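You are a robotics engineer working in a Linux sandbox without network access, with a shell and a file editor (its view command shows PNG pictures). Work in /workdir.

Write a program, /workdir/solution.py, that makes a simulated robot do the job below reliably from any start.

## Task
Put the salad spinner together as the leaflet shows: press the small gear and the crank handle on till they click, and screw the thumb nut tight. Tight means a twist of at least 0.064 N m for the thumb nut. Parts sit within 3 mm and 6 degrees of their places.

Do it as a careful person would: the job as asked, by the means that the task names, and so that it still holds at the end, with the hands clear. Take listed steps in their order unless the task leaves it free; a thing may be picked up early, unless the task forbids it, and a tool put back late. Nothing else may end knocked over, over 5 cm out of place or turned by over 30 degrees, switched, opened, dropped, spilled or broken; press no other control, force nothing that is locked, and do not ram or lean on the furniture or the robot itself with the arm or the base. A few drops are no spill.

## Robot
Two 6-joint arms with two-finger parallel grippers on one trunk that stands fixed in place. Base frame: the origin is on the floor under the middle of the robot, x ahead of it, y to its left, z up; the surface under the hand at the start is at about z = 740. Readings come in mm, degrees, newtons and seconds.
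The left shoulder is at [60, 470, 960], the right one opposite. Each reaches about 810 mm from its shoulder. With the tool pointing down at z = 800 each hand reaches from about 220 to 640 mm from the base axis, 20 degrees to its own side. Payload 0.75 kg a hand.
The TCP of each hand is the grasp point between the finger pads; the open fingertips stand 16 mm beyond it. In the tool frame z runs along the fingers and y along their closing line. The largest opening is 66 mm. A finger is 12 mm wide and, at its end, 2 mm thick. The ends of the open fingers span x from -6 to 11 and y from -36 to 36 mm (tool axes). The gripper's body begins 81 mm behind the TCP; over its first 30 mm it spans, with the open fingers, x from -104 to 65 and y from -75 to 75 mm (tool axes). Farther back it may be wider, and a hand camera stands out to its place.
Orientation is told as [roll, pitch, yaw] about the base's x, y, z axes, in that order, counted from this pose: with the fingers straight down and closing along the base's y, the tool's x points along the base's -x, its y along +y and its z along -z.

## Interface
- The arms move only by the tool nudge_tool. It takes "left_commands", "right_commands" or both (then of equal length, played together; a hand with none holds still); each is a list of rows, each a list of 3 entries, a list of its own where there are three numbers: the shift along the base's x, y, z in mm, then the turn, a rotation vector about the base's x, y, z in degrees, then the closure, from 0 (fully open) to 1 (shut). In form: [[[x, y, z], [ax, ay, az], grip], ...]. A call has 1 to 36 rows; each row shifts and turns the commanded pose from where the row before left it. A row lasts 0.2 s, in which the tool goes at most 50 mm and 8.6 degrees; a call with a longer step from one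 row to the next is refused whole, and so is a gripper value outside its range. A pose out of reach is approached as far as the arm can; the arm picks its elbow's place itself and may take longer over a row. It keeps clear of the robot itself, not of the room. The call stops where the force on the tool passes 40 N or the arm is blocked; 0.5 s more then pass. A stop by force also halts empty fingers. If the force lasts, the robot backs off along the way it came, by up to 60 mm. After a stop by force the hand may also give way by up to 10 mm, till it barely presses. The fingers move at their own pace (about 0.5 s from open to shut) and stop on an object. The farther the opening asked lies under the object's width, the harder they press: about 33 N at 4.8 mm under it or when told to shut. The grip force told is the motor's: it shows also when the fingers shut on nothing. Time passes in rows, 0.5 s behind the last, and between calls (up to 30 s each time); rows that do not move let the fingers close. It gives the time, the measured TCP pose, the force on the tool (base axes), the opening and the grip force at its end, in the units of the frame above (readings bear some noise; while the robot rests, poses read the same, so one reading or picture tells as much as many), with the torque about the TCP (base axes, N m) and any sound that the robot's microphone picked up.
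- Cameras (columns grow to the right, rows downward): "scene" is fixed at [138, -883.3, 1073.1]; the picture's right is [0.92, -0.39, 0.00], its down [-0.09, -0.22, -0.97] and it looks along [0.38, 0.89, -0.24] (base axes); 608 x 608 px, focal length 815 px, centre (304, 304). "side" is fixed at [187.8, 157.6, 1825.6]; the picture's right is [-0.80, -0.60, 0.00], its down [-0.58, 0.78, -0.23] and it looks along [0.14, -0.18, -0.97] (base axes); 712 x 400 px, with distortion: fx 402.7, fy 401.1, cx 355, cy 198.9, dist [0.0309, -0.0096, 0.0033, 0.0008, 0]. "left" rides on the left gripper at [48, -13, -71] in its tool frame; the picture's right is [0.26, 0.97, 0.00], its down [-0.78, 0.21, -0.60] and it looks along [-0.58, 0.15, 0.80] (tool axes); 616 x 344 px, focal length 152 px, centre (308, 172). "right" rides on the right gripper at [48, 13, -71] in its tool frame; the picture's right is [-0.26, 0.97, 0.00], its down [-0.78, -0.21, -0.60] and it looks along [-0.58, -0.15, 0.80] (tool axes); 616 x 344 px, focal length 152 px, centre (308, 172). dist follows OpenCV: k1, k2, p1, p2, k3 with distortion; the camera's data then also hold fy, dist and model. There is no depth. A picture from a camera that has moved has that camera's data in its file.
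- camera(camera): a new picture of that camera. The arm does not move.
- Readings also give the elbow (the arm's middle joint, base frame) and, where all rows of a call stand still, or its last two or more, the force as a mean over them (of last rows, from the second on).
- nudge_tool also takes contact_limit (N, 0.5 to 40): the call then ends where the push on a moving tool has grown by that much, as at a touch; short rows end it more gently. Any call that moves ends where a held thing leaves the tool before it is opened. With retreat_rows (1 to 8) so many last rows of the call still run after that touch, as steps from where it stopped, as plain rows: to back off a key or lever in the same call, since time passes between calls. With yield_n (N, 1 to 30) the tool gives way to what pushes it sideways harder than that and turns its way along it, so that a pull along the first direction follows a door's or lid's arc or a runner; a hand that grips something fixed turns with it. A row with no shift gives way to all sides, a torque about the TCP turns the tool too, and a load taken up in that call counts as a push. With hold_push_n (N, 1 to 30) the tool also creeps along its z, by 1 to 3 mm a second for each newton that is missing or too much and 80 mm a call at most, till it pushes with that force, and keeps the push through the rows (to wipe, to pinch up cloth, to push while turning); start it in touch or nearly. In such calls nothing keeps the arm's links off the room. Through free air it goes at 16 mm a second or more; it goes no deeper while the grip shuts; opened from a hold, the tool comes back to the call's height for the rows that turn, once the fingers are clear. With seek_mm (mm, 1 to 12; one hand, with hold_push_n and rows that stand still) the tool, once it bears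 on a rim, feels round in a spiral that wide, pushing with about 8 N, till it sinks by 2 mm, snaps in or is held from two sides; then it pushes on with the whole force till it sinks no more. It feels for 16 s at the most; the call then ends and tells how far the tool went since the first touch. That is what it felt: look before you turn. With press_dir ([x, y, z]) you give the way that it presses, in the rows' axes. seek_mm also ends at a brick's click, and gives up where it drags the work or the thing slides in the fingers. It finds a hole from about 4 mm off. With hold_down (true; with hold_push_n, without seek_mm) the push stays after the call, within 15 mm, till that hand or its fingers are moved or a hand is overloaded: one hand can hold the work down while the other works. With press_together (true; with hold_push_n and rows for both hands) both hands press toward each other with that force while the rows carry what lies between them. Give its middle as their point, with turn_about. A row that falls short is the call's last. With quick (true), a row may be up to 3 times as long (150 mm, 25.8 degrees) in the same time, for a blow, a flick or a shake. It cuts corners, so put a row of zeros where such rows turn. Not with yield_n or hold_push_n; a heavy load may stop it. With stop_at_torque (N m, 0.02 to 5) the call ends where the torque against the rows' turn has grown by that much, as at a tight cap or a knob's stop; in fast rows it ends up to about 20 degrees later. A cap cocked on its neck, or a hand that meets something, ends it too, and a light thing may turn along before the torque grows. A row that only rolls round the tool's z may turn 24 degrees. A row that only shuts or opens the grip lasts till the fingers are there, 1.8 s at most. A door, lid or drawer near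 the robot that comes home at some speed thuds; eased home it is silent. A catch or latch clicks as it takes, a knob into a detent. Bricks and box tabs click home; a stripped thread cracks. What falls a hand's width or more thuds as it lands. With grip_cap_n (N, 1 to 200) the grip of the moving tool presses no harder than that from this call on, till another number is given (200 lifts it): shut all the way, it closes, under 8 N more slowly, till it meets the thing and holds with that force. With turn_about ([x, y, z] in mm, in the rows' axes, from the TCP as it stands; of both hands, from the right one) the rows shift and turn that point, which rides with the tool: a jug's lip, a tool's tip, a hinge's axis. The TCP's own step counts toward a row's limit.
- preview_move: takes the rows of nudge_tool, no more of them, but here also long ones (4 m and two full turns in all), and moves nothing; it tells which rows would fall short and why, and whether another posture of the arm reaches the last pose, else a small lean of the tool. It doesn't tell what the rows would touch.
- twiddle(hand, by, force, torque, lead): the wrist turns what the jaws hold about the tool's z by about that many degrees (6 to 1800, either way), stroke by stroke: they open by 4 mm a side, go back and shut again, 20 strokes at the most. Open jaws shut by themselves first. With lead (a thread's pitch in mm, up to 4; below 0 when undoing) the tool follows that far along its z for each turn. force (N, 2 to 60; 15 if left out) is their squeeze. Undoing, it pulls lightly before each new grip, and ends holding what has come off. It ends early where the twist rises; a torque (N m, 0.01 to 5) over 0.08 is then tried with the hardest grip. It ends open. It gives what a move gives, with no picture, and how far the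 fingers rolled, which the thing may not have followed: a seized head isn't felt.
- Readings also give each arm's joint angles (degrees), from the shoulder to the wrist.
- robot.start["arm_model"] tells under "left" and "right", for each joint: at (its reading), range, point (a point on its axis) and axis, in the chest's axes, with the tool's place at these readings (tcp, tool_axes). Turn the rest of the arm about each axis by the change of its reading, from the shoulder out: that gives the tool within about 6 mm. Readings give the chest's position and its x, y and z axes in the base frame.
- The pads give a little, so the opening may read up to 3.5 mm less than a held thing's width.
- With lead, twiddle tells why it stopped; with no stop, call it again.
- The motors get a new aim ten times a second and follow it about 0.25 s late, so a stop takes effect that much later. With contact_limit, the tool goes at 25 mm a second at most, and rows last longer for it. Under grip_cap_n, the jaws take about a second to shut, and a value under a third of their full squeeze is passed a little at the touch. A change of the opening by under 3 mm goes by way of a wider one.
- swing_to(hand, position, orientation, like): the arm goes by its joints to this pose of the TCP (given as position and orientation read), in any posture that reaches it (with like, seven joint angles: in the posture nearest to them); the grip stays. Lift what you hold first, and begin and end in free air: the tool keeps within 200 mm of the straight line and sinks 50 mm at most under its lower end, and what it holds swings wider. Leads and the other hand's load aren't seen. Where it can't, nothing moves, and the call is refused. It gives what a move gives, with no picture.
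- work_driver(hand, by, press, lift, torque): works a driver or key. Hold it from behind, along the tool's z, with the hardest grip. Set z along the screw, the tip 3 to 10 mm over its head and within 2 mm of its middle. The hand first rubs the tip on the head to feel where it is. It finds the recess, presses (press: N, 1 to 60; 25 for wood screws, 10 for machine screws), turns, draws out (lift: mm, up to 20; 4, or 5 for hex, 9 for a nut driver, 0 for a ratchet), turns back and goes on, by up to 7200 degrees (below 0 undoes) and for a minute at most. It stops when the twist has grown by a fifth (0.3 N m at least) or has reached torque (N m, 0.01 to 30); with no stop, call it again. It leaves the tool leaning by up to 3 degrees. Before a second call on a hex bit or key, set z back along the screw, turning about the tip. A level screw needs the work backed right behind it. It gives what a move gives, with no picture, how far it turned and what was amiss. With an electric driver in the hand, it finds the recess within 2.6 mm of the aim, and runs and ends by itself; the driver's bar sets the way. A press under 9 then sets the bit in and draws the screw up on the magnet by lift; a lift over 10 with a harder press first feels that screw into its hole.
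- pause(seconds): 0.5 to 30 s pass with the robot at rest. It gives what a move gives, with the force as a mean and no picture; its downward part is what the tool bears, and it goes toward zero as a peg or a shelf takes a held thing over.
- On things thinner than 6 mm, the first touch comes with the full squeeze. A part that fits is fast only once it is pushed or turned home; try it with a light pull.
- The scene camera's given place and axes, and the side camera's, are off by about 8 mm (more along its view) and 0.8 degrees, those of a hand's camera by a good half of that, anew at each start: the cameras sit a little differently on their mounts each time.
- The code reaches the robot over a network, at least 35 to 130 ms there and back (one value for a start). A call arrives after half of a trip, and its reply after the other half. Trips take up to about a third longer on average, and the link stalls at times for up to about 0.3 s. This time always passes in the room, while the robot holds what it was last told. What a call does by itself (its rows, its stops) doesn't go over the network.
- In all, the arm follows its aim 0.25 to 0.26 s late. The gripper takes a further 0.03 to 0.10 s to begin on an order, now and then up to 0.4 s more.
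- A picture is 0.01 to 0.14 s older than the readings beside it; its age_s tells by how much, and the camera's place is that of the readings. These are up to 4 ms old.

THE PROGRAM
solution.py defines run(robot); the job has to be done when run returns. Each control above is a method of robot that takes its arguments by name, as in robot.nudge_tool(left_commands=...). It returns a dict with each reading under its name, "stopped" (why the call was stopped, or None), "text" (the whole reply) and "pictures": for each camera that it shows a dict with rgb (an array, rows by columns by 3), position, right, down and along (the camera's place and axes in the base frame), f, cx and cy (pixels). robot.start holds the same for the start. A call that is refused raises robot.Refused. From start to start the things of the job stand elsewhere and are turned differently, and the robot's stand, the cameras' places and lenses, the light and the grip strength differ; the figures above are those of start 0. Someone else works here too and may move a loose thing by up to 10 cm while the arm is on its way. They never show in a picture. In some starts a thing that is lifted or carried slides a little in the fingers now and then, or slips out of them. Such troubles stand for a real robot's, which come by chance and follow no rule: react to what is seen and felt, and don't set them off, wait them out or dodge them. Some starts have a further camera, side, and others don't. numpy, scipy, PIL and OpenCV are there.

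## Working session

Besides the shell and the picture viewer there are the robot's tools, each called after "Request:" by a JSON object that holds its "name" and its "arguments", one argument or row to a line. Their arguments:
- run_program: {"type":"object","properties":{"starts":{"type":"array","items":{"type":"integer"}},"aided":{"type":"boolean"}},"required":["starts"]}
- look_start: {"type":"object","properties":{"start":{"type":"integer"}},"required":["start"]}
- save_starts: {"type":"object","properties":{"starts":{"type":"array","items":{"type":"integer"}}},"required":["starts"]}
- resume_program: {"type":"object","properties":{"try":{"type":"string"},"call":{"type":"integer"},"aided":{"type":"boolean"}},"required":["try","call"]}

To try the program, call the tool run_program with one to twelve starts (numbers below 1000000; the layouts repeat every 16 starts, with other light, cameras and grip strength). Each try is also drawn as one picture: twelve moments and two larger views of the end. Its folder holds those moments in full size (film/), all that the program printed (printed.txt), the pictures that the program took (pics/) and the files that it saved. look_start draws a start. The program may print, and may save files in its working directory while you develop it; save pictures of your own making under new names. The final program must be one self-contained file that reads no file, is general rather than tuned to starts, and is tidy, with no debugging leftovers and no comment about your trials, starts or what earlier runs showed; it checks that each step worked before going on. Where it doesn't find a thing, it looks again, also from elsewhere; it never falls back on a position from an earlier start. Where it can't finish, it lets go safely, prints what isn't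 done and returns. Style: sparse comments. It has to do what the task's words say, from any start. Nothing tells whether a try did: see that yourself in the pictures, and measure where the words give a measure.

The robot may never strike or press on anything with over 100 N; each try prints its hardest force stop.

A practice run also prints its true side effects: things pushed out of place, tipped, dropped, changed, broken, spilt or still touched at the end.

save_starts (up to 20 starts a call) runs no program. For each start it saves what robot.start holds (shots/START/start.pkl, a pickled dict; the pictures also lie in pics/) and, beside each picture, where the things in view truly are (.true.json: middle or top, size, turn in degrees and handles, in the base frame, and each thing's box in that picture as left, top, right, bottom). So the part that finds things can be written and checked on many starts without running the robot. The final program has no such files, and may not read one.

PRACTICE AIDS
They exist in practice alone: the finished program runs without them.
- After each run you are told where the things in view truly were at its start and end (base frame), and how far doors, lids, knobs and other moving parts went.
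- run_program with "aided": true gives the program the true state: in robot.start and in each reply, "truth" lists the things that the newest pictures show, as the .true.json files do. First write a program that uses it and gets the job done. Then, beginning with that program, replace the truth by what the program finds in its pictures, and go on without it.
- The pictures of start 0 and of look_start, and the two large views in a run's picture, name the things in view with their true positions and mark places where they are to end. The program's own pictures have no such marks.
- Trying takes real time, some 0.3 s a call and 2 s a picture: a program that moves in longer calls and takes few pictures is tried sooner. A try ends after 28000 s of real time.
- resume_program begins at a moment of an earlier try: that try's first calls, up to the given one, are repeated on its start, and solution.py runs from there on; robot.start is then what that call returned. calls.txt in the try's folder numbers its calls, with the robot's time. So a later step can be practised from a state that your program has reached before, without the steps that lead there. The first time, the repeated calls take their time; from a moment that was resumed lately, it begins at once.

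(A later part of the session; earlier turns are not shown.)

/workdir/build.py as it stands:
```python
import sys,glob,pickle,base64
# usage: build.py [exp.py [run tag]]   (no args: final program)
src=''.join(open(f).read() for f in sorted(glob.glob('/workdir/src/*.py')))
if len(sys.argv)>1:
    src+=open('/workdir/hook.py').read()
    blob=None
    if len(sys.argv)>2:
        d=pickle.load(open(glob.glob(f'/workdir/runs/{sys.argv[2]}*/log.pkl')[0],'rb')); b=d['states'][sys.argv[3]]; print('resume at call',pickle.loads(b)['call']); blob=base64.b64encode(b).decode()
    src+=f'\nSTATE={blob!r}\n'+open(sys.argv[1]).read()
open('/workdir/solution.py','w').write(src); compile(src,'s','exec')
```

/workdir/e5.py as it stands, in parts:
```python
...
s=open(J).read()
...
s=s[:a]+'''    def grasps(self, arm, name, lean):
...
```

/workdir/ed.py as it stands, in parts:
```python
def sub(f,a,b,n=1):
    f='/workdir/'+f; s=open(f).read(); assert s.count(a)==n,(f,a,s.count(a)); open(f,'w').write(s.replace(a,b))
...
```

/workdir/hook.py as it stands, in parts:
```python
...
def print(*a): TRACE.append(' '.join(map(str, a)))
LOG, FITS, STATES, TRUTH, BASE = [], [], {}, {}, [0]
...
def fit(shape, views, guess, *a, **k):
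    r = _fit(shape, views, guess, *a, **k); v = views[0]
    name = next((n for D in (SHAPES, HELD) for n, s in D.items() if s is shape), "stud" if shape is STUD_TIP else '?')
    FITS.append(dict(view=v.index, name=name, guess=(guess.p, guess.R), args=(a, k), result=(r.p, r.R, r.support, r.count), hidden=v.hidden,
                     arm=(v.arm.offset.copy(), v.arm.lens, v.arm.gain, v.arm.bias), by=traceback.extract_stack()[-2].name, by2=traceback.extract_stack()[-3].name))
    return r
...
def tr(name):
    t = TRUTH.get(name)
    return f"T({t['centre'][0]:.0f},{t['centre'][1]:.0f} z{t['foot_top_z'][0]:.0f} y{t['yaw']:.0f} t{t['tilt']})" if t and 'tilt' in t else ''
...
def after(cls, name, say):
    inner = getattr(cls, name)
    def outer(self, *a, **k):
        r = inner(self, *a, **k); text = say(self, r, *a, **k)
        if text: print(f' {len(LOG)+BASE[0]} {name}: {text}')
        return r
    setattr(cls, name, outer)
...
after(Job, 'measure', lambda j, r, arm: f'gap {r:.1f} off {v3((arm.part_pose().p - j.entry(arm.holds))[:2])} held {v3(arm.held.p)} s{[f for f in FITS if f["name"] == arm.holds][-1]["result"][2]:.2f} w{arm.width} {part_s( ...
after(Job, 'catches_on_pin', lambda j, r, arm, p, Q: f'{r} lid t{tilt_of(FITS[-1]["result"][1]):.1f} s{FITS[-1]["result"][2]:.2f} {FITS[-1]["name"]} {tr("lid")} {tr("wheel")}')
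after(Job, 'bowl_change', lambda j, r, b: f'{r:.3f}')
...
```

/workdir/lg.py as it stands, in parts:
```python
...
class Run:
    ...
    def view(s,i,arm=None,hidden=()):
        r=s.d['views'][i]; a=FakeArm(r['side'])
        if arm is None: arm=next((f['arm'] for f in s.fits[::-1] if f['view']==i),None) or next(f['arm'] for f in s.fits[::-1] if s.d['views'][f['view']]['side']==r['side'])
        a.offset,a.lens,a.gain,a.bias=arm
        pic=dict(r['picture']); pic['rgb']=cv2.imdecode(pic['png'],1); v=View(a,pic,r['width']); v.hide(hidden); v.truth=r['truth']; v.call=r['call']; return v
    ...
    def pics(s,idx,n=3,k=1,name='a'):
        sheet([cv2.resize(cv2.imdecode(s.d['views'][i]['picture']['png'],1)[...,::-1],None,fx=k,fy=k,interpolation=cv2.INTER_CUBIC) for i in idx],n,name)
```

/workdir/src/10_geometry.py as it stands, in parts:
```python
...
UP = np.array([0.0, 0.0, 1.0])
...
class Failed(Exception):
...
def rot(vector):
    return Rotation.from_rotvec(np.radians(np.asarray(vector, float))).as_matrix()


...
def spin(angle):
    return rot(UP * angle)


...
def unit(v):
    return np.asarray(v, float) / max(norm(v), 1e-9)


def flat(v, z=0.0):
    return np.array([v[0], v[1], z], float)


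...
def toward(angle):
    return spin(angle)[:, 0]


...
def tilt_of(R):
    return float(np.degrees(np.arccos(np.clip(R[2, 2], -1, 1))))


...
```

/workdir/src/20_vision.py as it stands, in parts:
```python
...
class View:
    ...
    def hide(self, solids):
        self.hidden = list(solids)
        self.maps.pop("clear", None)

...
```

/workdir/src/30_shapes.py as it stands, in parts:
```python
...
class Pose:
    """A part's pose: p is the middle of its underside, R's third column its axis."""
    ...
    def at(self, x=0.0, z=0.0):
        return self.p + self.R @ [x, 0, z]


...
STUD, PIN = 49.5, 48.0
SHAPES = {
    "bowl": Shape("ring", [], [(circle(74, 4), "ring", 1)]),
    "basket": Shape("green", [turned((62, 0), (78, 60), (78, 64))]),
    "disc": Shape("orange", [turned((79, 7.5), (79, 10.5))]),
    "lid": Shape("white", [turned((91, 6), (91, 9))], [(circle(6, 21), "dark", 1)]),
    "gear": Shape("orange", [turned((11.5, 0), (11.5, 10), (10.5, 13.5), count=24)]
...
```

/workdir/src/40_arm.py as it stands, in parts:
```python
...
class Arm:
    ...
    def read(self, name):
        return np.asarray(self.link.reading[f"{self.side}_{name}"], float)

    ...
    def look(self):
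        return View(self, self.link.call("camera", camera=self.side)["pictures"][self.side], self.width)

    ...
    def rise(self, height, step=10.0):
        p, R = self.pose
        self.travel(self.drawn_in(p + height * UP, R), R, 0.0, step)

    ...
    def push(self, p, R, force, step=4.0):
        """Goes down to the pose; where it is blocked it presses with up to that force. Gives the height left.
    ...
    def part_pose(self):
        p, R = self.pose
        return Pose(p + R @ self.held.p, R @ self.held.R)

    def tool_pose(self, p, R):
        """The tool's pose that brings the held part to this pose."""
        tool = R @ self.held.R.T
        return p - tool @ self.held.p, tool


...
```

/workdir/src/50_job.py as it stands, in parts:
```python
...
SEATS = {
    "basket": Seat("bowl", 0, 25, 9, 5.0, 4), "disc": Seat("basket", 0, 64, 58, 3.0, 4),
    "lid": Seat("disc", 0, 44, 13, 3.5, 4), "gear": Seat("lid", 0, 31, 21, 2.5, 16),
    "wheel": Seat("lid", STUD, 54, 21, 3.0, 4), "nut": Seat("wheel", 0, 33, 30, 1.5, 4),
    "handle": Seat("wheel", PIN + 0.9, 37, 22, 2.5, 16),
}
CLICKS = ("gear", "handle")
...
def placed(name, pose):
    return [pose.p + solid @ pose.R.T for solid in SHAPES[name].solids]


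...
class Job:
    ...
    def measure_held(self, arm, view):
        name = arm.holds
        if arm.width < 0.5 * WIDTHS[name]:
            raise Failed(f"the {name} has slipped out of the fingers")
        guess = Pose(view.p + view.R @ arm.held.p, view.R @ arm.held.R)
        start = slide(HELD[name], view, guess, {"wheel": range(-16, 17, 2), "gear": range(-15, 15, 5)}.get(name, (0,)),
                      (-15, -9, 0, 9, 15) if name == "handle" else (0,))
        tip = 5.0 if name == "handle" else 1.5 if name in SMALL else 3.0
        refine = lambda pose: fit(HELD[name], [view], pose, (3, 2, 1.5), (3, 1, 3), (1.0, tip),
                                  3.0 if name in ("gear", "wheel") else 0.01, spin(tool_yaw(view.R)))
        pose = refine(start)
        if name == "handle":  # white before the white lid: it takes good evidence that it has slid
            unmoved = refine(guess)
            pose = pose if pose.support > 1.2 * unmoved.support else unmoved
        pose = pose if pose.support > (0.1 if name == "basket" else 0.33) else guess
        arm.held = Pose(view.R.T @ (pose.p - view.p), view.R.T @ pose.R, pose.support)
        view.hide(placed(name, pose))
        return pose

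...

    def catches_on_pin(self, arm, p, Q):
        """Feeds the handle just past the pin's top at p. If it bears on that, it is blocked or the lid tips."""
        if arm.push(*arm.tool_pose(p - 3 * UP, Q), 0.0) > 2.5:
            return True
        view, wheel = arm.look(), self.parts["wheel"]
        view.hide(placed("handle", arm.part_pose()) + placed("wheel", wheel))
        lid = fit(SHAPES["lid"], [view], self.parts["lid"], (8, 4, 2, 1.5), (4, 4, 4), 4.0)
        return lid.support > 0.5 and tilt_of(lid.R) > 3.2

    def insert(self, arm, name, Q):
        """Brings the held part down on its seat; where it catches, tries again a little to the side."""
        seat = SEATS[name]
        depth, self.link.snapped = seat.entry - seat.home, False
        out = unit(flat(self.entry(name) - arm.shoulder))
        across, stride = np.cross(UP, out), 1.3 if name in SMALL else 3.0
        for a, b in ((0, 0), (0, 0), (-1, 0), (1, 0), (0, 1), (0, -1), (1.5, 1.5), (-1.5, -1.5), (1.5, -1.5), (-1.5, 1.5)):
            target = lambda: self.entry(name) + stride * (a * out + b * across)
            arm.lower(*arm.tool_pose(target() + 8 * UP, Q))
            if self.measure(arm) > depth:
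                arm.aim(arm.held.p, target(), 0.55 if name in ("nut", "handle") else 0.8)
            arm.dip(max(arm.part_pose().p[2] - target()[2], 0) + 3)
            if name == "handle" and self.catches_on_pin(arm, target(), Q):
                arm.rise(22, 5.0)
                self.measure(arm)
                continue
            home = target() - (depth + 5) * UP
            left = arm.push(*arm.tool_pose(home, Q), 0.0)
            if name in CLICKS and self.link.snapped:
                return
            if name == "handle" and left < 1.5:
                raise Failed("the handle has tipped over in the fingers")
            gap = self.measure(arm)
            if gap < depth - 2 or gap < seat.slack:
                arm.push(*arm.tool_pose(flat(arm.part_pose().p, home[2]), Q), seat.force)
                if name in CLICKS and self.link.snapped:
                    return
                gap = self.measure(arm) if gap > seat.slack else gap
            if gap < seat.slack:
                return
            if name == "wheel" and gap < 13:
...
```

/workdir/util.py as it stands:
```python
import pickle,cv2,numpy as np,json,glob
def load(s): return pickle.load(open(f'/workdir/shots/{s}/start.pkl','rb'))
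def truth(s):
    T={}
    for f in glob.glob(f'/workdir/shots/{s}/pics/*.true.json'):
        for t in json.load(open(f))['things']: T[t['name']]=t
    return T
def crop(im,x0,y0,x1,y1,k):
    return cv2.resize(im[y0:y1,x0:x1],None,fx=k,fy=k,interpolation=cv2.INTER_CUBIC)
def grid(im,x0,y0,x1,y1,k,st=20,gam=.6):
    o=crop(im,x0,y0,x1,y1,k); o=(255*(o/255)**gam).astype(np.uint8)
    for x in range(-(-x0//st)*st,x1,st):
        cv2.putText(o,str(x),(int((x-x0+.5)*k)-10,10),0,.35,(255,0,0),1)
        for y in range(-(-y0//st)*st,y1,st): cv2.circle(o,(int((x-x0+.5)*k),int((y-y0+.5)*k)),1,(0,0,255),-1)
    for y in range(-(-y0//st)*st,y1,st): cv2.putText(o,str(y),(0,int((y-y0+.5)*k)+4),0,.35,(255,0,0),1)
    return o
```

```bash
cd /workdir; cat x14.py; cat runs/039_start64/trace.txt | cut -c1-260 | head -90; cat dev.py; cat t50.py
```

```text
def run(robot):
    for t in robot.start.get('truth', []): TRUTH[t['name'].split()[-1]] = t
    j=Job(robot)
    if STATE: restore(j,STATE)
    try: go(j)
    except Exception: print(traceback.format_exc()); _print('CRASH')
    dump()
def true_off(arm):
    w=TRUTH['wheel']; ax=(np.array(TRUTH['nut']['centre'][:2])+np.array(w['centre'][:2])-9.9*toward(w['yaw'])[:2])/2
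    h=TRUTH['handle']; e=np.r_[np.array(h['centre'][:2])-ax-48*toward(w['yaw'])[:2], h['centre'][2]-15-878]; R=arm.pose[1]
    return np.array([e@unit(flat(R[:,0])), e@unit(flat(R[:,1])), e[2]]), h['tilt'], w['tilt'], TRUTH['lid']['tilt'], w['foot_top_z']
def tip(arm): return v3(rotvec(arm.held.R @ arm.first.T))
def go(j):
    arm=j.arms['right']; name='handle'
    for dx,dy in OFFS:
        try:
            if not arm.holds:
                j.inspect(arm,'wheel'); j.pick(arm,name,0)
                if lies(j.parts[name]): j.let_go(); j.pick(arm,name,0)
                arm.first=arm.held.R; Q=j.level_turn(arm,j.entry(name)); j.carry(arm,j.entry(name)+25*UP,Q); j.measure(arm)
            arm.lower(*arm.tool_pose(j.entry(name)+8*UP,Q)); j.measure(arm)
            R=arm.pose[1]; o=true_off(arm)[0]
            target=flat(arm.part_pose().p+(dx-o[0])*unit(flat(R[:,0]))+(dy-o[1])*unit(flat(R[:,1])), arm.part_pose().p[2]-o[2])
            arm.aim(arm.held.p,target,0.55)
            print('TRIAL',dx,dy,'aimed',true_off(arm))
            arm.dip(arm.part_pose().p[2]-target[2]+3); print('  dip',true_off(arm),arm.read('ft_force'))
            j.measure(arm); print('  tip',tip(arm))
            p,R=arm.pose; z=target[2]-6+(p[2]-arm.part_pose().p[2])
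            arm.push(flat(p,z),R,0.0); print('  push',true_off(arm),arm.read('ft_force'))
            j.measure(arm); print('  tip',tip(arm))
            arm.rise(20,5.0); j.measure(arm); print('  risen',true_off(arm),'tip',tip(arm))
            if TRUTH['handle']['tilt']>5:
                arm.held=Pose([3,0,27],arm.first); keep=j.measure_held; j.measure_held=lambda a,v: None
                j.let_go(); del j.measure_held; print('  aside',tr(name))
        except Failed as e:
            print('Trouble',e); j.let_go(); print('  aside',tr(name))
OFFS=[(-3,0),(3,0),(-4,0),(4,0),(0,3),(0,-4),(-5,0),(5,0),(-2.5,0),(2.5,0),(-3.5,1.5),(-7,0),(7,0)]
 437 inspect: wheel (340.1,-39.7,839.0 y-141 t0.2 s0.72/152) T(337,-52 z841 y-141 t0)
 446 pick: handle (565.2,-408.2,745.3 y-0 t0.1 s0.98/47) r lean0 q6 1 str513 w22.0 held 1.9,-0.0,26.9 T(568,-412 z769 y145 t1)
 449 measure: gap 41.3 off -1.1,-2.5 held 2.2,0.3,26.2 s0.94 w22.0 (301.8,-72.4,901.8 y51 t0.3) T(307,-75 z900 y-163 t0) F-0 on (340.1,-39.4,838.8 y-140 t0.2 s0.75/40)
 453 measure: gap 23.8 off -0.0,-0.1 held 2.3,0.4,25.9 s0.97 w22.0 (303.2,-70.2,883.9 y51 t0.1) T(308,-73 z882 y-163 t0) F-1 on (340.5,-39.4,838.9 y-140 t0.6 s0.81/42)
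TRIAL -3 0 aimed (array([-4.09,  0.2 ,  4.  ]), 1, 0, 0, [841.0, 878.0])
 456 dip: (303.8,-70.1,879.3 y51 t0.3) T(309,-73 z877 y-163 t0) F2
  dip (array([-3.23, -0.32, -1.  ]), 0, 1, 0, [840.0, 879.0]) [0.3 0.5 2.4]
 457 measure: gap 19.1 off 0.7,-0.4 held 2.4,0.5,25.6 s0.97 w22.0 (303.8,-70.2,879.5 y51 t0.3) T(309,-73 z877 y-163 t0) F2 on (340.7,-39.1,839.1 y-141 t0.9 s0.84/38)
  tip -0.5,-0.1,0.0
 462 push: 0.0 (301.4,-70.6,875.8 y51 t0.2) T(306,-74 z871 y-164 t6) F3
  push (array([-4.08,  0.21, -5.  ]), 6, 8, 6, [836.0, 886.0]) [0.3 1.6 2.6]
 463 measure: gap 18.1 off -2.8,-1.8 held 4.9,0.9,22.8 s0.79 w22.1 (299.7,-72.5,878.6 y51 t0.6) T(306,-74 z872 y-164 t6) F3 on (340.1,-40.0,839.3 y-140 t1.0 s0.45/17)
  tip -0.5,0.6,0.0
 465 measure: gap 36.6 off -4.1,-3.3 held 5.2,1.0,22.5 s0.82 w22.1 (297.8,-73.9,896.5 y51 t1.2) T(304,-75 z889 y-164 t7) F-4 on (339.7,-39.4,839.8 y-140 t1.6 s0.81/35)
  risen (array([ 1.25,  2.22, 13.  ]), 7, 0, 0, [841.0, 878.0]) tip -0.5,0.8,-0.0
 466 free_place: 556.0,-404.0,744.0
 475 push: 0.0 (558.3,-403.0,745.7 y0 t0.5) T(561,-408 z743 y146 t6) F-1
  aside T(559,-408 z744 y146 t0)
 480 inspect: wheel (340.0,-39.5,839.2 y-140 t0.2 s0.70/148) T(336,-51 z841 y-141 t0)
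 489 pick: handle (556.6,-403.0,745.4 y-0 t0.1 s1.00/49) r lean0 q6 1 str506 w22.2 held 2.8,-0.0,27.0 T(560,-407 z770 y146 t0)
 492 measure: gap 40.4 off -3.4,-3.8 held 2.7,0.3,26.5 s0.88 w22.2 (299.5,-73.4,901.3 y51 t0.3) T(304,-76 z899 y-164 t1) F-1 on (340.0,-38.9,839.5 y-140 t0.3 s0.82/37)
 496 measure: gap 23.9 off 1.6,0.0 held 2.9,0.5,26.2 s0.94 w22.2 (303.5,-70.2,884.4 y51 t0.2) T(308,-73 z882 y-164 t0) F2 on (339.4,-39.3,839.6 y-140 t0.9 s0.72/36)
TRIAL 3 0 aimed (array([ 1.91, -0.54,  3.  ]), 1, 0, 0, [841.0, 878.0])
 498 dip: (299.8,-76.1,879.2 y51 t1.8) T(305,-79 z876 y-164 t2) F2
  dip (array([ 3.71, -0.47, -1.  ]), 2, 2, 0, [839.0, 879.0]) [-1.8 -3.   2.3]
 499 measure: gap 18.5 off -0.9,-3.9 held 2.7,0.5,26.3 s0.76 w22.2 (299.8,-76.0,879.1 y51 t1.9) T(305,-79 z876 y-164 t2) F2 on (338.3,-41.1,839.7 y-141 t1.1 s0.48/11)
  tip -0.4,0.0,-0.0
 501 push: 0.0 (299.8,-75.6,879.1 y51 t2.0) T(305,-78 z876 y-164 t2) F-1
  push (array([ 2.62,  0.76, -1.  ]), 2, 2, 0, [839.0, 879.0]) [-2.2 -2.6 -1.3]
 502 measure: gap 18.2 off -0.8,-3.5 held 2.8,0.4,26.3 s0.76 w22.2 (299.8,-75.6,879.1 y51 t2.0) T(305,-78 z876 y-164 t2) F-1 on (338.3,-41.0,840.3 y-140 t1.3 s0.52/12)
  tip -0.5,0.0,-0.0
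 504 measure: gap 37.0 off -1.1,-3.6 held 2.9,0.5,26.2 s0.91 w22.2 (300.5,-75.1,898.3 y51 t2.1) T(306,-78 z895 y-164 t2) F-4 on (338.9,-39.6,840.7 y-139 t1.7 s0.80/36)
  risen (array([ 2.52, -0.34, 18.  ]), 2, 0, 0, [841.0, 878.0]) tip -0.7,0.0,-0.0
 507 measure: gap 22.6 off 1.2,-0.7 held 2.9,0.5,26.2 s0.91 w22.2 (303.1,-71.9,883.5 y51 t0.0) T(308,-75 z881 y-164 t0) F2 on (339.3,-39.3,840.2 y-139 t1.9 s0.77/33)
TRIAL -4 0 aimed (array([-4.17,  0.21,  0.  ]), 1, 0, 0, [840.0, 878.0])
 512 dip: (303.3,-70.0,879.0 y51 t0.5) T(308,-73 z876 y-163 t1) F3
  dip (array([-3.22,  0.8 , -2.  ]), 1, 2, 0, [839.0, 879.0]) [-1.1 -2.7  3. ]
 513 measure: gap 19.3 off 2.1,1.6 held 2.8,0.5,26.3 s1.00 w22.2 (303.3,-69.9,878.9 y51 t0.5) T(308,-73 z876 y-163 t1) F3 on (339.2,-39.7,840.2 y-140 t2.6 s0.72/33)
  tip -0.9,0.0,-0.0
 516 push: 0.0 (301.6,-70.7,876.4 y51 t0.3) T(306,-74 z873 y-164 t4) F3
  push (array([-3.66, -0.08, -4.  ]), 4, 6, 4, [837.0, 884.0]) [1.2 1.2 3.3]
 517 measure: gap 18.0 off 0.1,-0.3 held 4.6,0.8,24.4 s0.79 w22.2 (300.4,-72.1,878.2 y51 t0.4) T(306,-74 z873 y-164 t4) F3 on (338.9,-39.8,841.3 y-140 t3.3 s0.83/38)
  tip -0.8,0.7,-0.0
 519 measure: gap 36.1 off -0.9,-1.7 held 4.7,0.8,24.3 s0.88 w22.2 (300.2,-72.6,895.7 y51 t1.2) T(306,-74 z890 y-164 t4) F-4 on (340.2,-39.5,840.7 y-141 t3.4 s0.76/39)
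  risen (array([-0.13,  0.75, 13.  ]), 4, 0, 0, [841.0, 878.0]) tip -0.8,0.9,-0.0
 523 measure: gap 23.8 off -0.1,-0.5 held 4.8,0.9,24.2 s0.83 w22.2 (300.9,-71.0,882.4 y51 t0.4) T(307,-73 z877 y-164 t3) F-1 on (340.2,-39.4,839.9 y-141 t3.5 s0.78/38)
TRIAL 4 0 aimed (array([2.95, 0.04, 0.  ]), 4, 0, 0, [841.0, 878.0])
 526 dip: (298.9,-75.7,881.1 y51 t1.9) T(305,-77 z876 y-164 t5) F2
  dip (array([ 2.69, -0.39, -1.  ]), 5, 2, 0, [839.0, 879.0]) [-3.6 -6.4  1.8]
 527 measure: gap 22.2 off -1.5,-4.0 held 4.5,0.8,24.6 s0.74 w22.2 (299.1,-75.5,880.7 y51 t2.0) T(305,-77 z876 y-164 t5) F2 on (339.8,-39.9,840.3 y-141 t3.9 s0.63/19)
  tip -0.7,1.3,-0.0
 529 push: 0.0 (299.3,-76.0,874.9 y51 t1.9) T(305,-78 z870 y-164 t4) F-2
  push (array([ 0.81,  0.7 , -7.  ]), 4, 4, 2, [838.0, 882.0]) [ 2.5  5.5 -1.6]
 530 measure: gap 15.6 off -0.6,-2.6 held 4.4,0.8,24.7 s0.77 w22.2 (299.3,-75.9,874.8 y51 t2.1) T(305,-78 z870 y-164 t4) F-2 on (338.7,-40.8,841.1 y-140 t4.3 s0.73/19)
  tip -0.7,1.5,-0.0
 532 measure: gap 34.3 off -3.1,-4.4 held 4.5,0.8,24.8 s0.83 w22.2 (299.3,-76.8,893.4 y51 t2.3) T(305,-78 z888 y-164 t4) F-4 on (340.5,-39.1,840.8 y-139 t4.2 s0.68/26)
  risen (array([ 2.22,  2.16, 11.  ]), 4, 0, 0, [841.0, 878.0]) tip -0.7,1.7,-0.0
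 535 measure: gap 22.9 off 0.1,0.2 held 4.6,0.8,24.7 s0.86 w22.2 (302.2,-72.3,881.6 y51 t0.3) T(308,-74 z877 y-164 t2) F3 on (340.4,-39.3,840.4 y-139 t4.3 s0.60/27)
TRIAL 0 3 aimed (array([ 0.2 ,  0.51, -3.  ]), 3, 2, 0, [839.0, 879.0])
 542 dip: (299.5,-74.0,878.8 y51 t1.2) T(306,-76 z874 y-164 t3) F2
  dip (array([ 0.21,  0.51, -3.  ]), 3, 2, 0, [839.0, 879.0]) [-0.6 -2.8  1.5]
 543 measure: gap 20.7 off -2.2,-2.8 held 4.4,0.8,25.0 s0.79 w22.2 (299.7,-73.8,878.5 y51 t1.3) T(306,-76 z874 y-164 t3) F2 on (340.7,-38.7,839.6 y-140 t4.2 s0.76/28)
  tip -0.6,2.0,-0.0
 545 push: 0.0 (300.4,-74.5,875.4 y51 t1.3) T(306,-77 z871 y-164 t3) F-1
  push (array([ 0.81,  0.7 , -6.  ]), 3, 2, 0, [839.0, 879.0]) [ 0.7  1.9 -1. ]
 546 measure: gap 17.8 off -1.3,-2.7 held 4.3,0.7,25.3 s0.80 w22.2 (300.5,-74.4,875.2 y51 t1.4) T(306,-77 z871 y-164 t3) F-1 on (340.6,-39.2,839.3 y-139 t4.3 s0.86/25)
  tip -0.6,2.1,-0.0
 548 measure: gap 37.7 off -0.6,-2.3 held 4.3,0.7,25.4 s0.97 w22.2 (300.9,-74.0,894.9 y51 t1.7) T(307,-76 z891 y-164 t3) F-4 on (340.4,-39.4,839.1 y-140 t4.3 s0.80/40)
  risen (array([-0.56,  0.37, 14.  ]), 3, 0, 0, [841.0, 878.0]) tip -0.6,2.4,-0.0
 551 measure: gap 24.2 off -0.9,-0.4 held 4.3,0.7,25.5 s0.91 w22.2 (301.3,-71.8,881.6 y51 t0.1) T(307,-74 z878 y-164 t1) F2 on (341.0,-39.3,838.6 y-140 t4.0 s0.90/44)
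TRIAL 0 -4 aimed (array([ 0.51, -0.24, -2.  ]), 3, 0, 0, [840.0, 878.0])
 557 dip: (304.1,-77.7,878.1 y51 t1.9) T(309,-80 z874 y-163 t3) F1
  dip (array([ 0.42,  1.61, -3.  ]), 3, 0, 0, [840.0, 878.0]) [-1.1 -2.4  0.6]
 558 measure: gap 20.6 off -1.9,-3.6 held 4.1,0.7,26.0 s0.91 w22.2 (304.2,-77.6,877.7 y51 t2.0) T(309,-80 z874 y-163 t3) F1 on (343.1,-39.7,838.7 y-136 t4.1 s0.58/15)
  tip -0.6,2.8,-0.0
 560 push: 0.0 (305.3,-76.7,875.6 y51 t2.0) T(310,-79 z872 y-163 t3) F-1
  push (array([-0.52,  1.01, -5.  ]), 3, 0, 0, [841.0, 878.0]) [-2.2 -4.4 -1.3]
 561 measure: gap 19.0 off -0.1,-2.1 held 4.2,0.6,25.9 s0.91 w22.2 (305.3,-76.7,875.6 y51 t2.0) T(310,-79 z872 y-163 t3) F-1 on (341.5,-39.2,838.6 y-135 t4.2 s0.64/18)
  tip -0.6,3.0,-0.0
 563 measure: gap 38.6 off 1.4,-0.3 held 4.1,0.6,26.1 s1.00 w22.2 (306.7,-74.7,895.7 y51 t2.2) T(312,-77 z893 y-163 t3) F-5 on (341.3,-38.9,839.4 y-135 t4.3 s0.80/52)
  risen (array([-2.66, -0.67, 16.  ]), 3, 0, 0, [841.0, 878.0]) tip -0.7,3.1,-0.0
 567 measure: gap 22.6 off 0.2,-0.3 held 4.2,0.6,26.0 s0.91 w22.2 (305.8,-74.6,879.9 y51 t0.4) T(311,-77 z877 y-164 t1) F-1 on (341.6,-38.7,839.1 y-134 t4.3 s0.85/35)
TRIAL -5 0 aimed (array([-4.37,  0.43, -1.  ]), 1, 1, 0, [840.0, 878.0])
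 571 dip: (307.1,-72.8,878.7 y50 t0.4) T(312,-75 z876 y-164 t1) F3
  dip (array([-4.37,  0.43, -2.  ]), 1, 2, 0, [839.0, 879.0]) [-4.6 -5.1  2.7]
 572 measure: gap 21.7 off 1.3,1.4 held 4.1,0.6,26.0 s0.97 w22.2 (307.1,-72.8,878.7 y50 t0.5) T(312,-75 z876 y-164 t1) F3 on (341.5,-38.5,838.9 y-134 t4.3 s0.89/39)
  tip -0.8,3.3,-0.0
 574 push: 0.0 (308.2,-70.9,878.5 y51 t0.7) T(313,-74 z876 y-164 t1) F2
  push (array([-5.75,  0.1 , -2.  ]), 1, 2, 0, [839.0, 879.0]) [-0.9 -1.2  2.3]
 575 measure: gap 21.7 off 2.9,3.1 held 4.3,0.6,25.8 s0.94 w22.2 (308.1,-71.1,878.7 y51 t0.6) T(313,-74 z876 y-164 t1) F2 on (341.2,-38.6,839.0 y-134 t4.4 s0.73/41)
import glob,pickle,json,sys,time
exec(''.join(open(f).read() for f in sorted(glob.glob('/workdir/src/[123]*.py'))))
from util import load,truth,crop
np.set_printoptions(precision=2,suppress=True,linewidth=200)
class FakeArm:
    def __init__(s,side): s.side=side; s.lens=mount(side); s.gain=np.ones(3); s.bias=np.zeros(3); s.offset=np.zeros(6)
    def forward(s,q): return forward(s.side,q+s.offset)
def start_view(s,h):
    st=load(s); a=FakeArm(h); v=View(a,st['pictures'][h],st[h+'_gripper_width'])
    a.lens=calibrate_lens(h,[v]); v.place(); v.maps={}; a.gain=white_balance(v); v.maps={}
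    return v
def views_of(run,start):
    L=pickle.load(open(f'/workdir/runs/{run}/log.pkl','rb')); st=load(start); last=st
    arms={h:FakeArm(h) for h in SIDE}; V={}
    for h in SIDE: V[h]=View(arms[h],st['pictures'][h],st[h+'_gripper_width'])
    for i,(n,k,r) in enumerate(L):
        if 'left_position' in r: last=r
        if n=='camera' and k['camera'] in SIDE:
            h=k['camera']; V[i]=View(arms[h],r['pictures'][h],last[h+'_gripper_width']); V[i].reading=last
    for h in SIDE:
        o=[v for v in V.values() if v.arm.side==h and v.width>60][:4]
        arms[h].lens=calibrate_lens(h,o); V[h].place(); V[h].maps={}; arms[h].gain=white_balance(V[h])
    for v in V.values(): v.place(); v.maps={}
    return V,arms
def draw(view,shape,pose,size=440,half=None,gam=.8,text=''):
    E=shape.outline(view,pose.p,pose.R,1.5)
    U=np.vstack([e[1] for e in E]) if E else view.pixels(pose.p)[None]
    c=(U.min(0)+U.max(0))/2; half=half or max(np.ptp(U,axis=0).max()*.58,15); k=size/2/half
    o=cv2.warpAffine(np.ascontiguousarray(view.rgb[...,::-1]),np.array([[k,0,size/2-k*c[0]],[0,k,size/2-k*c[1]]]),(size,size),flags=cv2.INTER_CUBIC)
    o=(255*(np.clip(o,0,255)/255)**gam).astype(np.uint8)
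    for u in U: cv2.circle(o,tuple(np.rint(((u-c)*k+size/2)*16).astype(int)),12,(255,0,255),-1,cv2.LINE_AA,4)
    if text: cv2.putText(o,text,(3,13),0,.42,(0,255,255),1,cv2.LINE_AA)
    return o
def sheet(ims,n=3,name='a'):
    ims=list(ims)
    while len(ims)%n: ims.append(np.zeros_like(ims[0]))
    cv2.imwrite(f'/workdir/v/{name}.png',np.vstack([np.hstack(ims[i:i+n]) for i in range(0,len(ims),n)]))
from t48 import *
r=Run('039_start64')
first=None; last=-99
for f in r.fits:
    if f['name']=='handle' and f['by']=='<lambda>':
        w=r.d['views'][f['view']]
        if f['view']==last: continue
        last=f['view']; v=mk(f,w); T=v.truth; B=spin(tool_yaw(v.R))
        b=next((g for g in r.fits if g['view']==f['view'] and g['name']=='wheel' and g['by']=='measure'),None)
        if b is None: continue
        out=''
        g=Pose(v.p+v.R@[3.2,0,27.0])
        for U,t in ((0,1.5),(0,6),(1,1.5),(1,6)):
            v.maps.pop('clear',None)
            if U: v.maps['clear']=np.ones(v.rgb.shape[:2],np.float32)
            h=fit(HELD['handle'],[v],g,(3,2,1.5),(3,1,3),(1.0,t),0.01,B); h=fit(HELD['handle'],[v],h,(3,2,1.5),(3,1,3),(1.0,t),0.01,B)
            hp=v.R.T@(h.p-v.p)
            out+=' | %.1f,%.1f t%4.1f s%.2f'%(hp[0],hp[2],(B.T@rotvec(h.R))[1],h.support)
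        v.hide(b['hidden'])
        wh=Pose(*b['guess']); lid0=Pose(flat(wh.p-49.5*toward(T['lid']['yaw']),818.5),spin(T['lid']['yaw']))
        v.hide(b['hidden']+[wh.p+s@wh.R.T for s in SHAPES['wheel'].solids])
        lid=fit(SHAPES['lid'],[v],lid0,(8,4,2,1.5),(4,4,4),4.0)
        print(w['call'],'T h%d w%d l%d z%d'%(T['handle']['tilt'],T['wheel']['tilt'],T['lid']['tilt'],T['handle']['centre'][2]-15-878),out,'lid t%.1f s%.2f/%d'%(tilt_of(lid.R),lid.support,lid.count),'gap %.1f'%(f['result'][0][2]-Pose(*b['result'][:2]).at(PIN,22)[2]))
```

```bash
cd /workdir; cat > t51.py <<'E'
from lg import *
r=Run('040_start64')
sel=[f for f in r.fits if f['by']=='catches_on_pin']
print([(f['view'],f['result'][2]) for f in sel])
idx=[]
for f in sel: idx+=[f['view']-1,f['view']]
r.pics(idx,2,1.5)
E
python3 t51.py
```

```text
[(4, 0.4418604651162791), (15, 0.58)]
```

View /workdir/v/a.png

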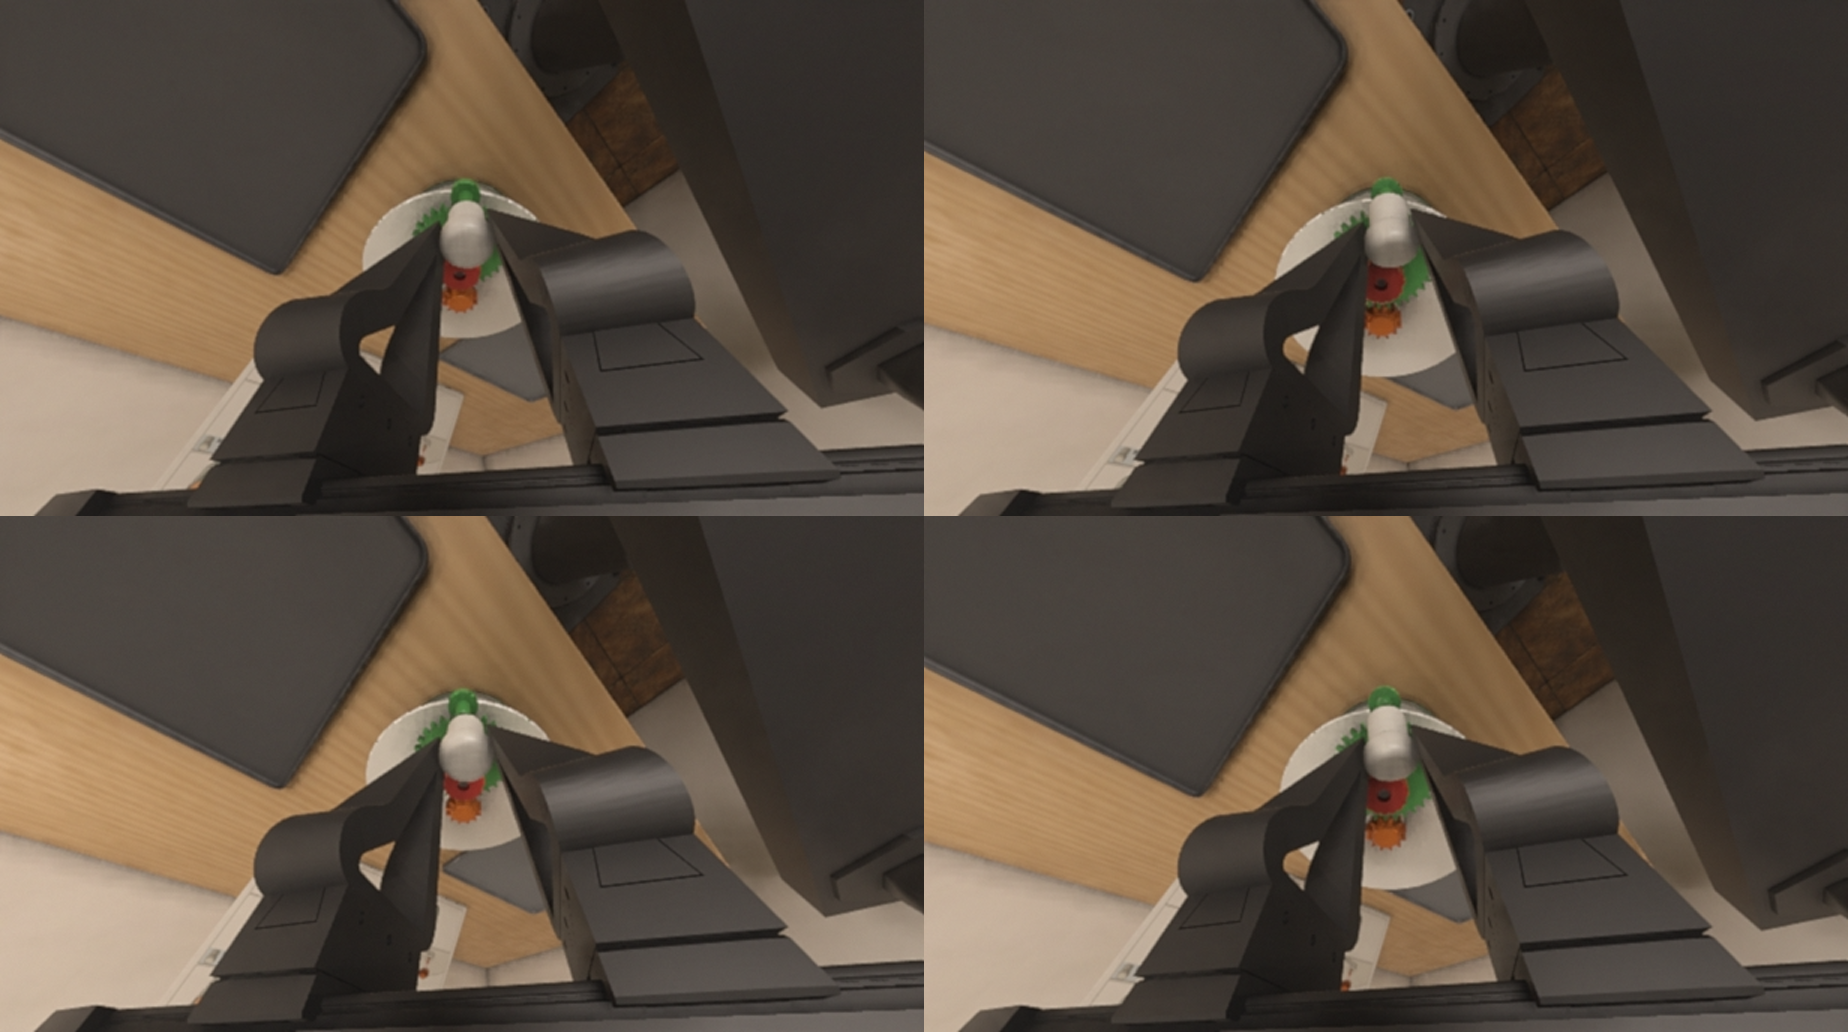

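```bash
cd /workdir; cat t48.py | head -30; cat > t52.py <<'E'
from lg import *
import os
from multiprocessing import Pool
def tipped(view, lid, pin):
    out=unit(flat(pin-lid.p)); rim=lid.p+85*out+6*UP
    gs=[Pose(rim+T@(lid.p-rim),T@lid.R) for a in (0,4,8,12) for T in [rot(a*np.cross(UP,out))]]
    fs=[fit(SHAPES['lid'],[view],g,(8,4,2,1.5),(4,4,4),3.0) for g in gs]
    return fs
def one(d):
    try: r=Run(os.path.basename(d))
    except Exception as e: return []
    out=[]; seen=set()
    for k,f in enumerate(r.fits):
        if not(f['name']=='wheel' and f['by']=='measure' or f['by']=='catches_on_pin'): continue
        hs=[g for g in r.fits if g['view']==f['view'] and g['name']=='handle']
        if f['by']=='measure' and not hs: continue
        v=r.view(f['view'],f['arm'],f['hidden']); T=v.truth
        if 'lid' not in T: continue
        if f['by']=='measure':
            wh=Pose(*f['guess']); lid0=Pose(flat(wh.p-49.5*toward(T['lid']['yaw']),wh.p[2]-21),spin(T['lid']['yaw']))
            v.hide(list(f['hidden'])+[wh.p+s@wh.R.T for s in SHAPES['wheel'].solids]); pin=wh.at(PIN)
        else:
            lid0=Pose(*f['guess']); pin=lid0.at(97)
        fs=tipped(v,lid0,pin); b=max(fs,key=lambda p:p.support)
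        out.append('%s %d T l%d h%d z%d | best t%.1f s%.2f/%d | '%(os.path.basename(d),v.call,T['lid']['tilt'],T['handle']['tilt'],T['handle']['centre'][2]-15-878,tilt_of(b.R),b.support,b.count)+' '.join('t%.1f s%.2f'%(tilt_of(p.R),p.support) for p in fs))
    return out
if __name__=='__main__':
    ds=[d for d in sorted(glob.glob('runs/0[34]*')) if os.path.basename(d)>='033']
    with Pool(os.cpu_count()) as p:
        for o in p.map(one,ds):
            for l in o: print(l)
E
nproc; time python3 t52.py > /tmp/t52.txt; wc -l /tmp/t52.txt; grep -v 'T l0' /tmp/t52.txt; grep 'T l0' /tmp/t52.txt | sort -t'|' -k2.8,2n | tail -12; grep 'T l0' /tmp/t52.txt | awk '{print $10}' | sort | head -8
```

```text
from lg import *
import sys
def tool_yaw(R): return heading(R[:, 1]) - 90
def load_set():
    S=[]
    for d in sorted(glob.glob('runs/03[0-468]*')):
        r=Run.__new__(Run); r.dir=d+'/'; r.d=pickle.load(open(r.dir+'log.pkl','rb')); r.fits=r.d['fits']; r.log=r.d['log']
        for a,b in zip(r.fits,r.fits[1:]+[None]):
            if a['name']=='handle' and a['by']=='measure_held':
                b=next((f for f in r.fits if f['view']==a['view'] and f['name']=='wheel' and f['by']=='measure'),None)
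                w=r.d['views'][a['view']]; T=w['truth']
                if b and T['handle']['tilt']<8 and T['handle']['foot_top_z'][0]>T['wheel']['foot_top_z'][0]+38: S.append((d[5:],a,b,w))
    return S
def mk(f,w):
    a=FakeArm(w['side']); a.offset,a.lens,a.gain,a.bias=f['arm']
    pic=dict(w['picture']); pic['rgb']=cv2.imdecode(pic['png'],1); v=View(a,pic,w['width']); v.truth=w['truth']; return v
def errors(v,h,wh):
    T=v.truth; w=T['wheel']; ax=(np.array(T['nut']['centre'][:2])+np.array(w['centre'][:2])-9.9*toward(w['yaw'])[:2])/2
    pin=np.r_[ax+48*toward(w['yaw'])[:2],w['foot_top_z'][0]+37]; hb=np.r_[T['handle']['centre'][:2],T['handle']['centre'][2]-15]
    est=h.at(0,15)-15*UP-wh.at(PIN,37); e=est-(hb-pin); B=spin(tool_yaw(v.R))@DOWN
    return np.r_[e@B[:,0],e@B[:,1],e[2],wrap(heading(wh.R[:,0])-w['yaw']),h.p[2]-hb[2],wh.p[2]-w['foot_top_z'][0]]
if __name__=='__main__':
    S=load_set(); pickle.dump(S,open('handle_set2.pkl','wb')); E=[]
    for tag,a,b,w in S:
        v=mk(a,w)
        h=fit(HELD['handle'],[v],Pose(v.p+v.R@[3.2,0,27.0]),(3,2,1.5),(3,1,3),(1.0,1.5),0.01,spin(tool_yaw(v.R)))
        e=errors(v,h,Pose(*b['result'][:2])); E.append(e); print(tag,w['call'],e,'s%.2f/%d'%b['result'][2:],'h%.2f'%h.support, 'hgt %.0f'%(h.p[2]-b['result'][0][2]-37))
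    E=np.array(E); print(E.mean(0),E.std(0))
2
121 /tmp/t52.txt
036_start48 576 T l6 h75 z-23 | best t6.3 s0.95/104 | t6.3 s0.95 t6.3 s0.95 t6.4 s0.94 t13.4 s0.68
036_start48 618 T l1 h129 z-15 | best t1.1 s0.73/86 | t1.1 s0.73 t1.2 s0.70 t8.6 s0.48 t18.6 s0.44
038_start64 473 T l8 h74 z-23 | best t9.0 s0.61/64 | t2.4 s0.33 t9.0 s0.61 t2.5 s0.41 t9.7 s0.13
039_start64 28 T l6 h6 z-5 | best t6.2 s0.82/74 | t2.0 s0.58 t6.2 s0.82 t6.2 s0.82 t12.5 s0.53
039_start64 82 T l4 h4 z-4 | best t4.5 s0.89/79 | t4.5 s0.88 t4.5 s0.89 t4.4 s0.88 t14.3 s0.52
039_start64 95 T l2 h4 z-7 | best t2.4 s0.81/65 | t2.4 s0.81 t2.2 s0.81 t11.4 s0.47 t12.9 s0.37
039_start64 155 T l2 h3 z-2 | best t1.9 s0.79/60 | t2.2 s0.76 t1.9 s0.79 t10.1 s0.41 t13.1 s0.36
039_start64 177 T l2 h6 z-3 | best t2.5 s0.84/73 | t2.5 s0.84 t2.4 s0.83 t11.6 s0.46 t13.2 s0.45
039_start64 219 T l1 h3 z-2 | best t0.8 s0.88/86 | t0.8 s0.88 t0.8 s0.88 t11.8 s0.54 t13.3 s0.52
040_start64 25 T l11 h18 z-8 | best t11.6 s0.59/69 | t1.1 s0.45 t2.5 s0.48 t11.6 s0.59 t11.2 s0.59
040_start64 119 T l11 h20 z-8 | best t0.7 s0.57/56 | t0.7 s0.57 t5.3 s0.52 t11.6 s0.55 t9.8 s0.52
040_start64 124 T l7 h44 z-18 | best t7.7 s0.91/102 | t8.5 s0.68 t7.7 s0.91 t0.4 s0.33 t16.2 s0.59
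040_start64 133 T l9 h47 z-20 | best t10.3 s0.53/61 | t0.9 s0.19 t10.3 s0.48 t10.3 s0.53 t11.0 s0.09
038_start64 449 T l0 h0 z21 | best t0.5 s0.89/83 | t0.5 s0.89 t0.5 s0.88 t7.4 s0.59 t15.0 s0.52
039_start64 111 T l0 h3 z-6 | best t0.5 s0.87/67 | t0.5 s0.87 t0.4 s0.87 t11.0 s0.48 t13.1 s0.44
039_start64 126 T l0 h3 z-5 | best t0.5 s0.85/70 | t0.5 s0.85 t0.5 s0.85 t10.9 s0.50 t13.3 s0.42
033_start20 366 T l0 h3 z6 | best t0.6 s0.93/81 | t0.6 s0.93 t0.8 s0.92 t9.5 s0.52 t16.2 s0.58
033_start34 401 T l0 h0 z21 | best t0.6 s0.87/82 | t0.6 s0.87 t0.7 s0.87 t7.3 s0.59 t12.0 s0.57
036_start48 655 T l0 h172 z28 | best t0.6 s0.98/81 | t0.5 s0.96 t0.6 s0.98 t7.9 s0.69 t12.8 s0.67
038_start60 397 T l0 h0 z18 | best t0.6 s0.76/73 | t0.4 s0.73 t0.6 s0.76 t8.3 s0.48 t13.4 s0.44
034_start39 377 T l0 h0 z22 | best t0.7 s1.00/96 | t0.7 s1.00 t0.8 s1.00 t6.9 s0.65 t13.0 s0.54
034_start39 381 T l0 h6 z1 | best t0.7 s1.00/91 | t0.7 s1.00 t0.8 s1.00 t10.5 s0.48 t12.9 s0.53
036_start48 561 T l0 h3 z12 | best t0.7 s0.93/68 | t0.3 s0.92 t0.7 s0.93 t5.6 s0.69 t12.8 s0.56
038_start64 458 T l0 h3 z-3 | best t0.9 s0.83/75 | t0.9 s0.83 t0.8 s0.83 t12.9 s0.52 t13.6 s0.53
039_start64 174 T l0 h7 z-2 | best t2.7 s0.86/77 | t2.7 s0.86 t2.6 s0.86 t9.6 s0.46 t12.9 s0.47
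s0.76/73
s0.76/78
s0.79/53
s0.79/67
s0.79/73
s0.80/60
s0.80/66
s0.82/72
real	0m27.061s
user	0m32.619s
sys	0m2.857s
```

```bash
cd /workdir; for d in runs/03[3-8]*; do echo $d $(awk '/pick: handle/{f=1} f&&/snap|push:/{print}' $d/trace.txt | cut -c1-90 | tail -3 | sed 's/T(.*)//' | tr '\n' ' ' | cut -c1-220); done; cat ed.py
```

```text
runs/033_start20
runs/033_start21
runs/033_start24
runs/033_start26
runs/033_start30
runs/033_start31
runs/033_start34
runs/034_start33 377 push: 0.0 (308.9,-74.6,865.0 y58 t0.4) F6 [382] heard: snap 384 push: 16 (306.3,-76.4,867.5 y59 t0.1) F6
runs/034_start35 [397] heard: snap 398 push: 0.0 (349.1,-39.2,862.7 y36 t0.4) F5
runs/034_start36 412 push: 0.0 (307.4,-84.1,865.6 y21 t0.4) F9 [414] heard: snap 416 push: 16 (305.0,-86.3,865.0 y21 t0.5) F7
runs/034_start37 [385] heard: snap 387 push: 0.0 (348.9,-76.2,864.3 y-30 t0.4) F-1
runs/034_start38
runs/034_start39 386 push: 0.0 (329.2,6.4,866.9 y37 t0.2) F-0 [391] heard: snap 393 push: 16 (327.6,4.2,868.1 y37 t0.1) F-3
runs/034_start40 [374] heard: snap 376 push: 0.0 (339.7,-71.4,862.7 y41 t0.4) F1
runs/034_start41 388 push: 0.0 (333.6,-54.0,869.5 y70 t0.6) F2 [395] heard: snap 396 push: 16 (331.6,-58.7,867.7 y70 t0.3) F5
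runs/034_start42 330 push: 4 (359.8,-30.7,869.1 y53 t0.4) F2 [410] heard: snap 412 push: 0.0 (324.1,-65.2,863.9 y16 t0.2) F5
runs/034_start43 [375] heard: snap 377 push: 0.0 (283.3,-88.1,865.0 y21 t0.4) F4
runs/034_start56 [406] heard: snap 408 push: 0.0 (350.5,-65.5,861.1 y41 t0.2) F4
runs/034_start58 434 push: 0.0 (329.3,-54.0,864.4 y17 t0.4) F8 [436] heard: snap 438 push: 16 (327.2,-55.5,862.7 y17 t0.7) F7
runs/035_start20
runs/035_start24
runs/035_start27
runs/035_start35
runs/036_start38
runs/036_start39
runs/036_start44 893 push: 0.0 (465.0,-299.7,770.5 y-70 t2.1) F-5 [923] heard: snap 924 push: 0.0 (266.2,-152.7,863.1 y34 t0.3) F6
runs/036_start45
runs/036_start46
runs/036_start48 625 push: 16 (246.2,-111.4,865.8 y-0 t0.8) F6 638 push: 0.0 (310.4,-212.1,739.1 y-22 t0.1) F-2 665 push: 0.0 (317.1,-206.2,749.1 y-1 t0.5) F8
runs/037_start45
runs/037_start50
runs/037_start51
runs/037_start54
runs/038_start57 [428] heard: snap 430 push: 0.0 (343.7,-56.9,864.7 y70 t0.2) F-3
runs/038_start60 [405] heard: snap 405 push: 0.0 (310.2,-71.8,861.1 y13 t0.3) F7
runs/038_start64 457 push: 0.0 (300.3,-63.8,877.6 y53 t0.2) F4 472 push: 0.0 (299.9,-64.0,854.1 y52 t0.3) F4 474 push: 16 (299.1,-66.5,856.1 y53 t0.7) F4
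def sub(f,a,b,n=1):
    f='/workdir/'+f; s=open(f).read(); assert s.count(a)==n,(f,a,s.count(a)); open(f,'w').write(s.replace(a,b))
J='src/50_job.py'; A='src/40_arm.py'; F='src/35_find.py'; S='src/30_shapes.py'; V='src/20_vision.py'awk: fatal: cannot open file `runs/033_start20/trace.txt' for reading: No such file or directory
awk: fatal: cannot open file `runs/033_start21/trace.txt' for reading: No such file or directory
awk: fatal: cannot open file `runs/033_start24/trace.txt' for reading: No such file or directory
awk: fatal: cannot open file `runs/033_start26/trace.txt' for reading: No such file or directory
awk: fatal: cannot open file `runs/033_start30/trace.txt' for reading: No such file or directory
awk: fatal: cannot open file `runs/033_start31/trace.txt' for reading: No such file or directory
awk: fatal: cannot open file `runs/033_start34/trace.txt' for reading: No such file or directory
```

```bash
cd /workdir; cat > /tmp/e.py <<'E'
import sys; sys.path.insert(0,'/workdir')
from ed import *
s=open('/workdir/'+J).read()
a=s.index('    def catches_on_pin'); b=s.index('    def insert(')
s=s[:a]+'''    def lid_under_handle(self, arm):
        view = arm.look()
        view.hide(placed("handle", arm.part_pose()) + placed("wheel", self.parts["wheel"]))
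        return fit(SHAPES["lid"], [view], self.parts["lid"], (8, 4, 2, 1.5), (4, 4, 4), 4.0)

    def press_on_pin(self, arm, p, Q):
        """Feeds the handle bit by bit past the pin's top at p, then on till it clicks. False if it catches there."""
        level = self.lid_under_handle(arm)
        for depth in (0, 2, 4):
            left = arm.push(*arm.tool_pose(p - depth * UP, Q), 0.0)
            lid = self.lid_under_handle(arm)
            if left > 2.5 or lid.support < 0.75 * level.support or tilt_of(lid.R) > 3.2:
                return False
        arm.push(*arm.tool_pose(flat(arm.part_pose().p, p[2] - 20), Q), SEATS["handle"].force)
        if not self.link.snapped:
            raise Failed("the handle does not click on")
        return True

'''+s[b:]
open('/workdir/'+J,'w').write(s)
sub(J,'''            if name == "handle" and self.catches_on_pin(arm, target(), Q):
                arm.rise(22, 5.0)
''','''            if name == "handle":
                if self.press_on_pin(arm, target(), Q):
                    return
                arm.rise(22, 5.0)
''')
sub(J,'''            left = arm.push(*arm.tool_pose(home, Q), 0.0)
            if name in CLICKS and self.link.snapped:
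                return
            if name == "handle" and left < 1.5:
                raise Failed("the handle has tipped over in the fingers")
''','''            arm.push(*arm.tool_pose(home, Q), 0.0)
            if name in CLICKS and self.link.snapped:
                return
''')
sub('hook.py',"""after(Job, 'catches_on_pin', lambda j, r, arm, p, Q: f'{r} lid t{tilt_of(FITS[-1]["result"][1]):.1f} s{FITS[-1]["result"][2]:.2f} {FITS[-1]["name"]} {tr("lid")} {tr("wheel")}')""",
"""after(Job, 'lid_under_handle', lambda j, r, arm: f't{tilt_of(r.R):.1f} s{r.support:.2f} {tr("lid")} {tr("wheel")}')
after(Job, 'press_on_pin', lambda j, r, arm, p, Q: f'{r}')""")
sub('x15.py','catches_on_pin','press_on_pin',2)
E
python3 /tmp/e.py; python3 build.py x15.py 038_start64 9
```

```text
resume at call 435
```

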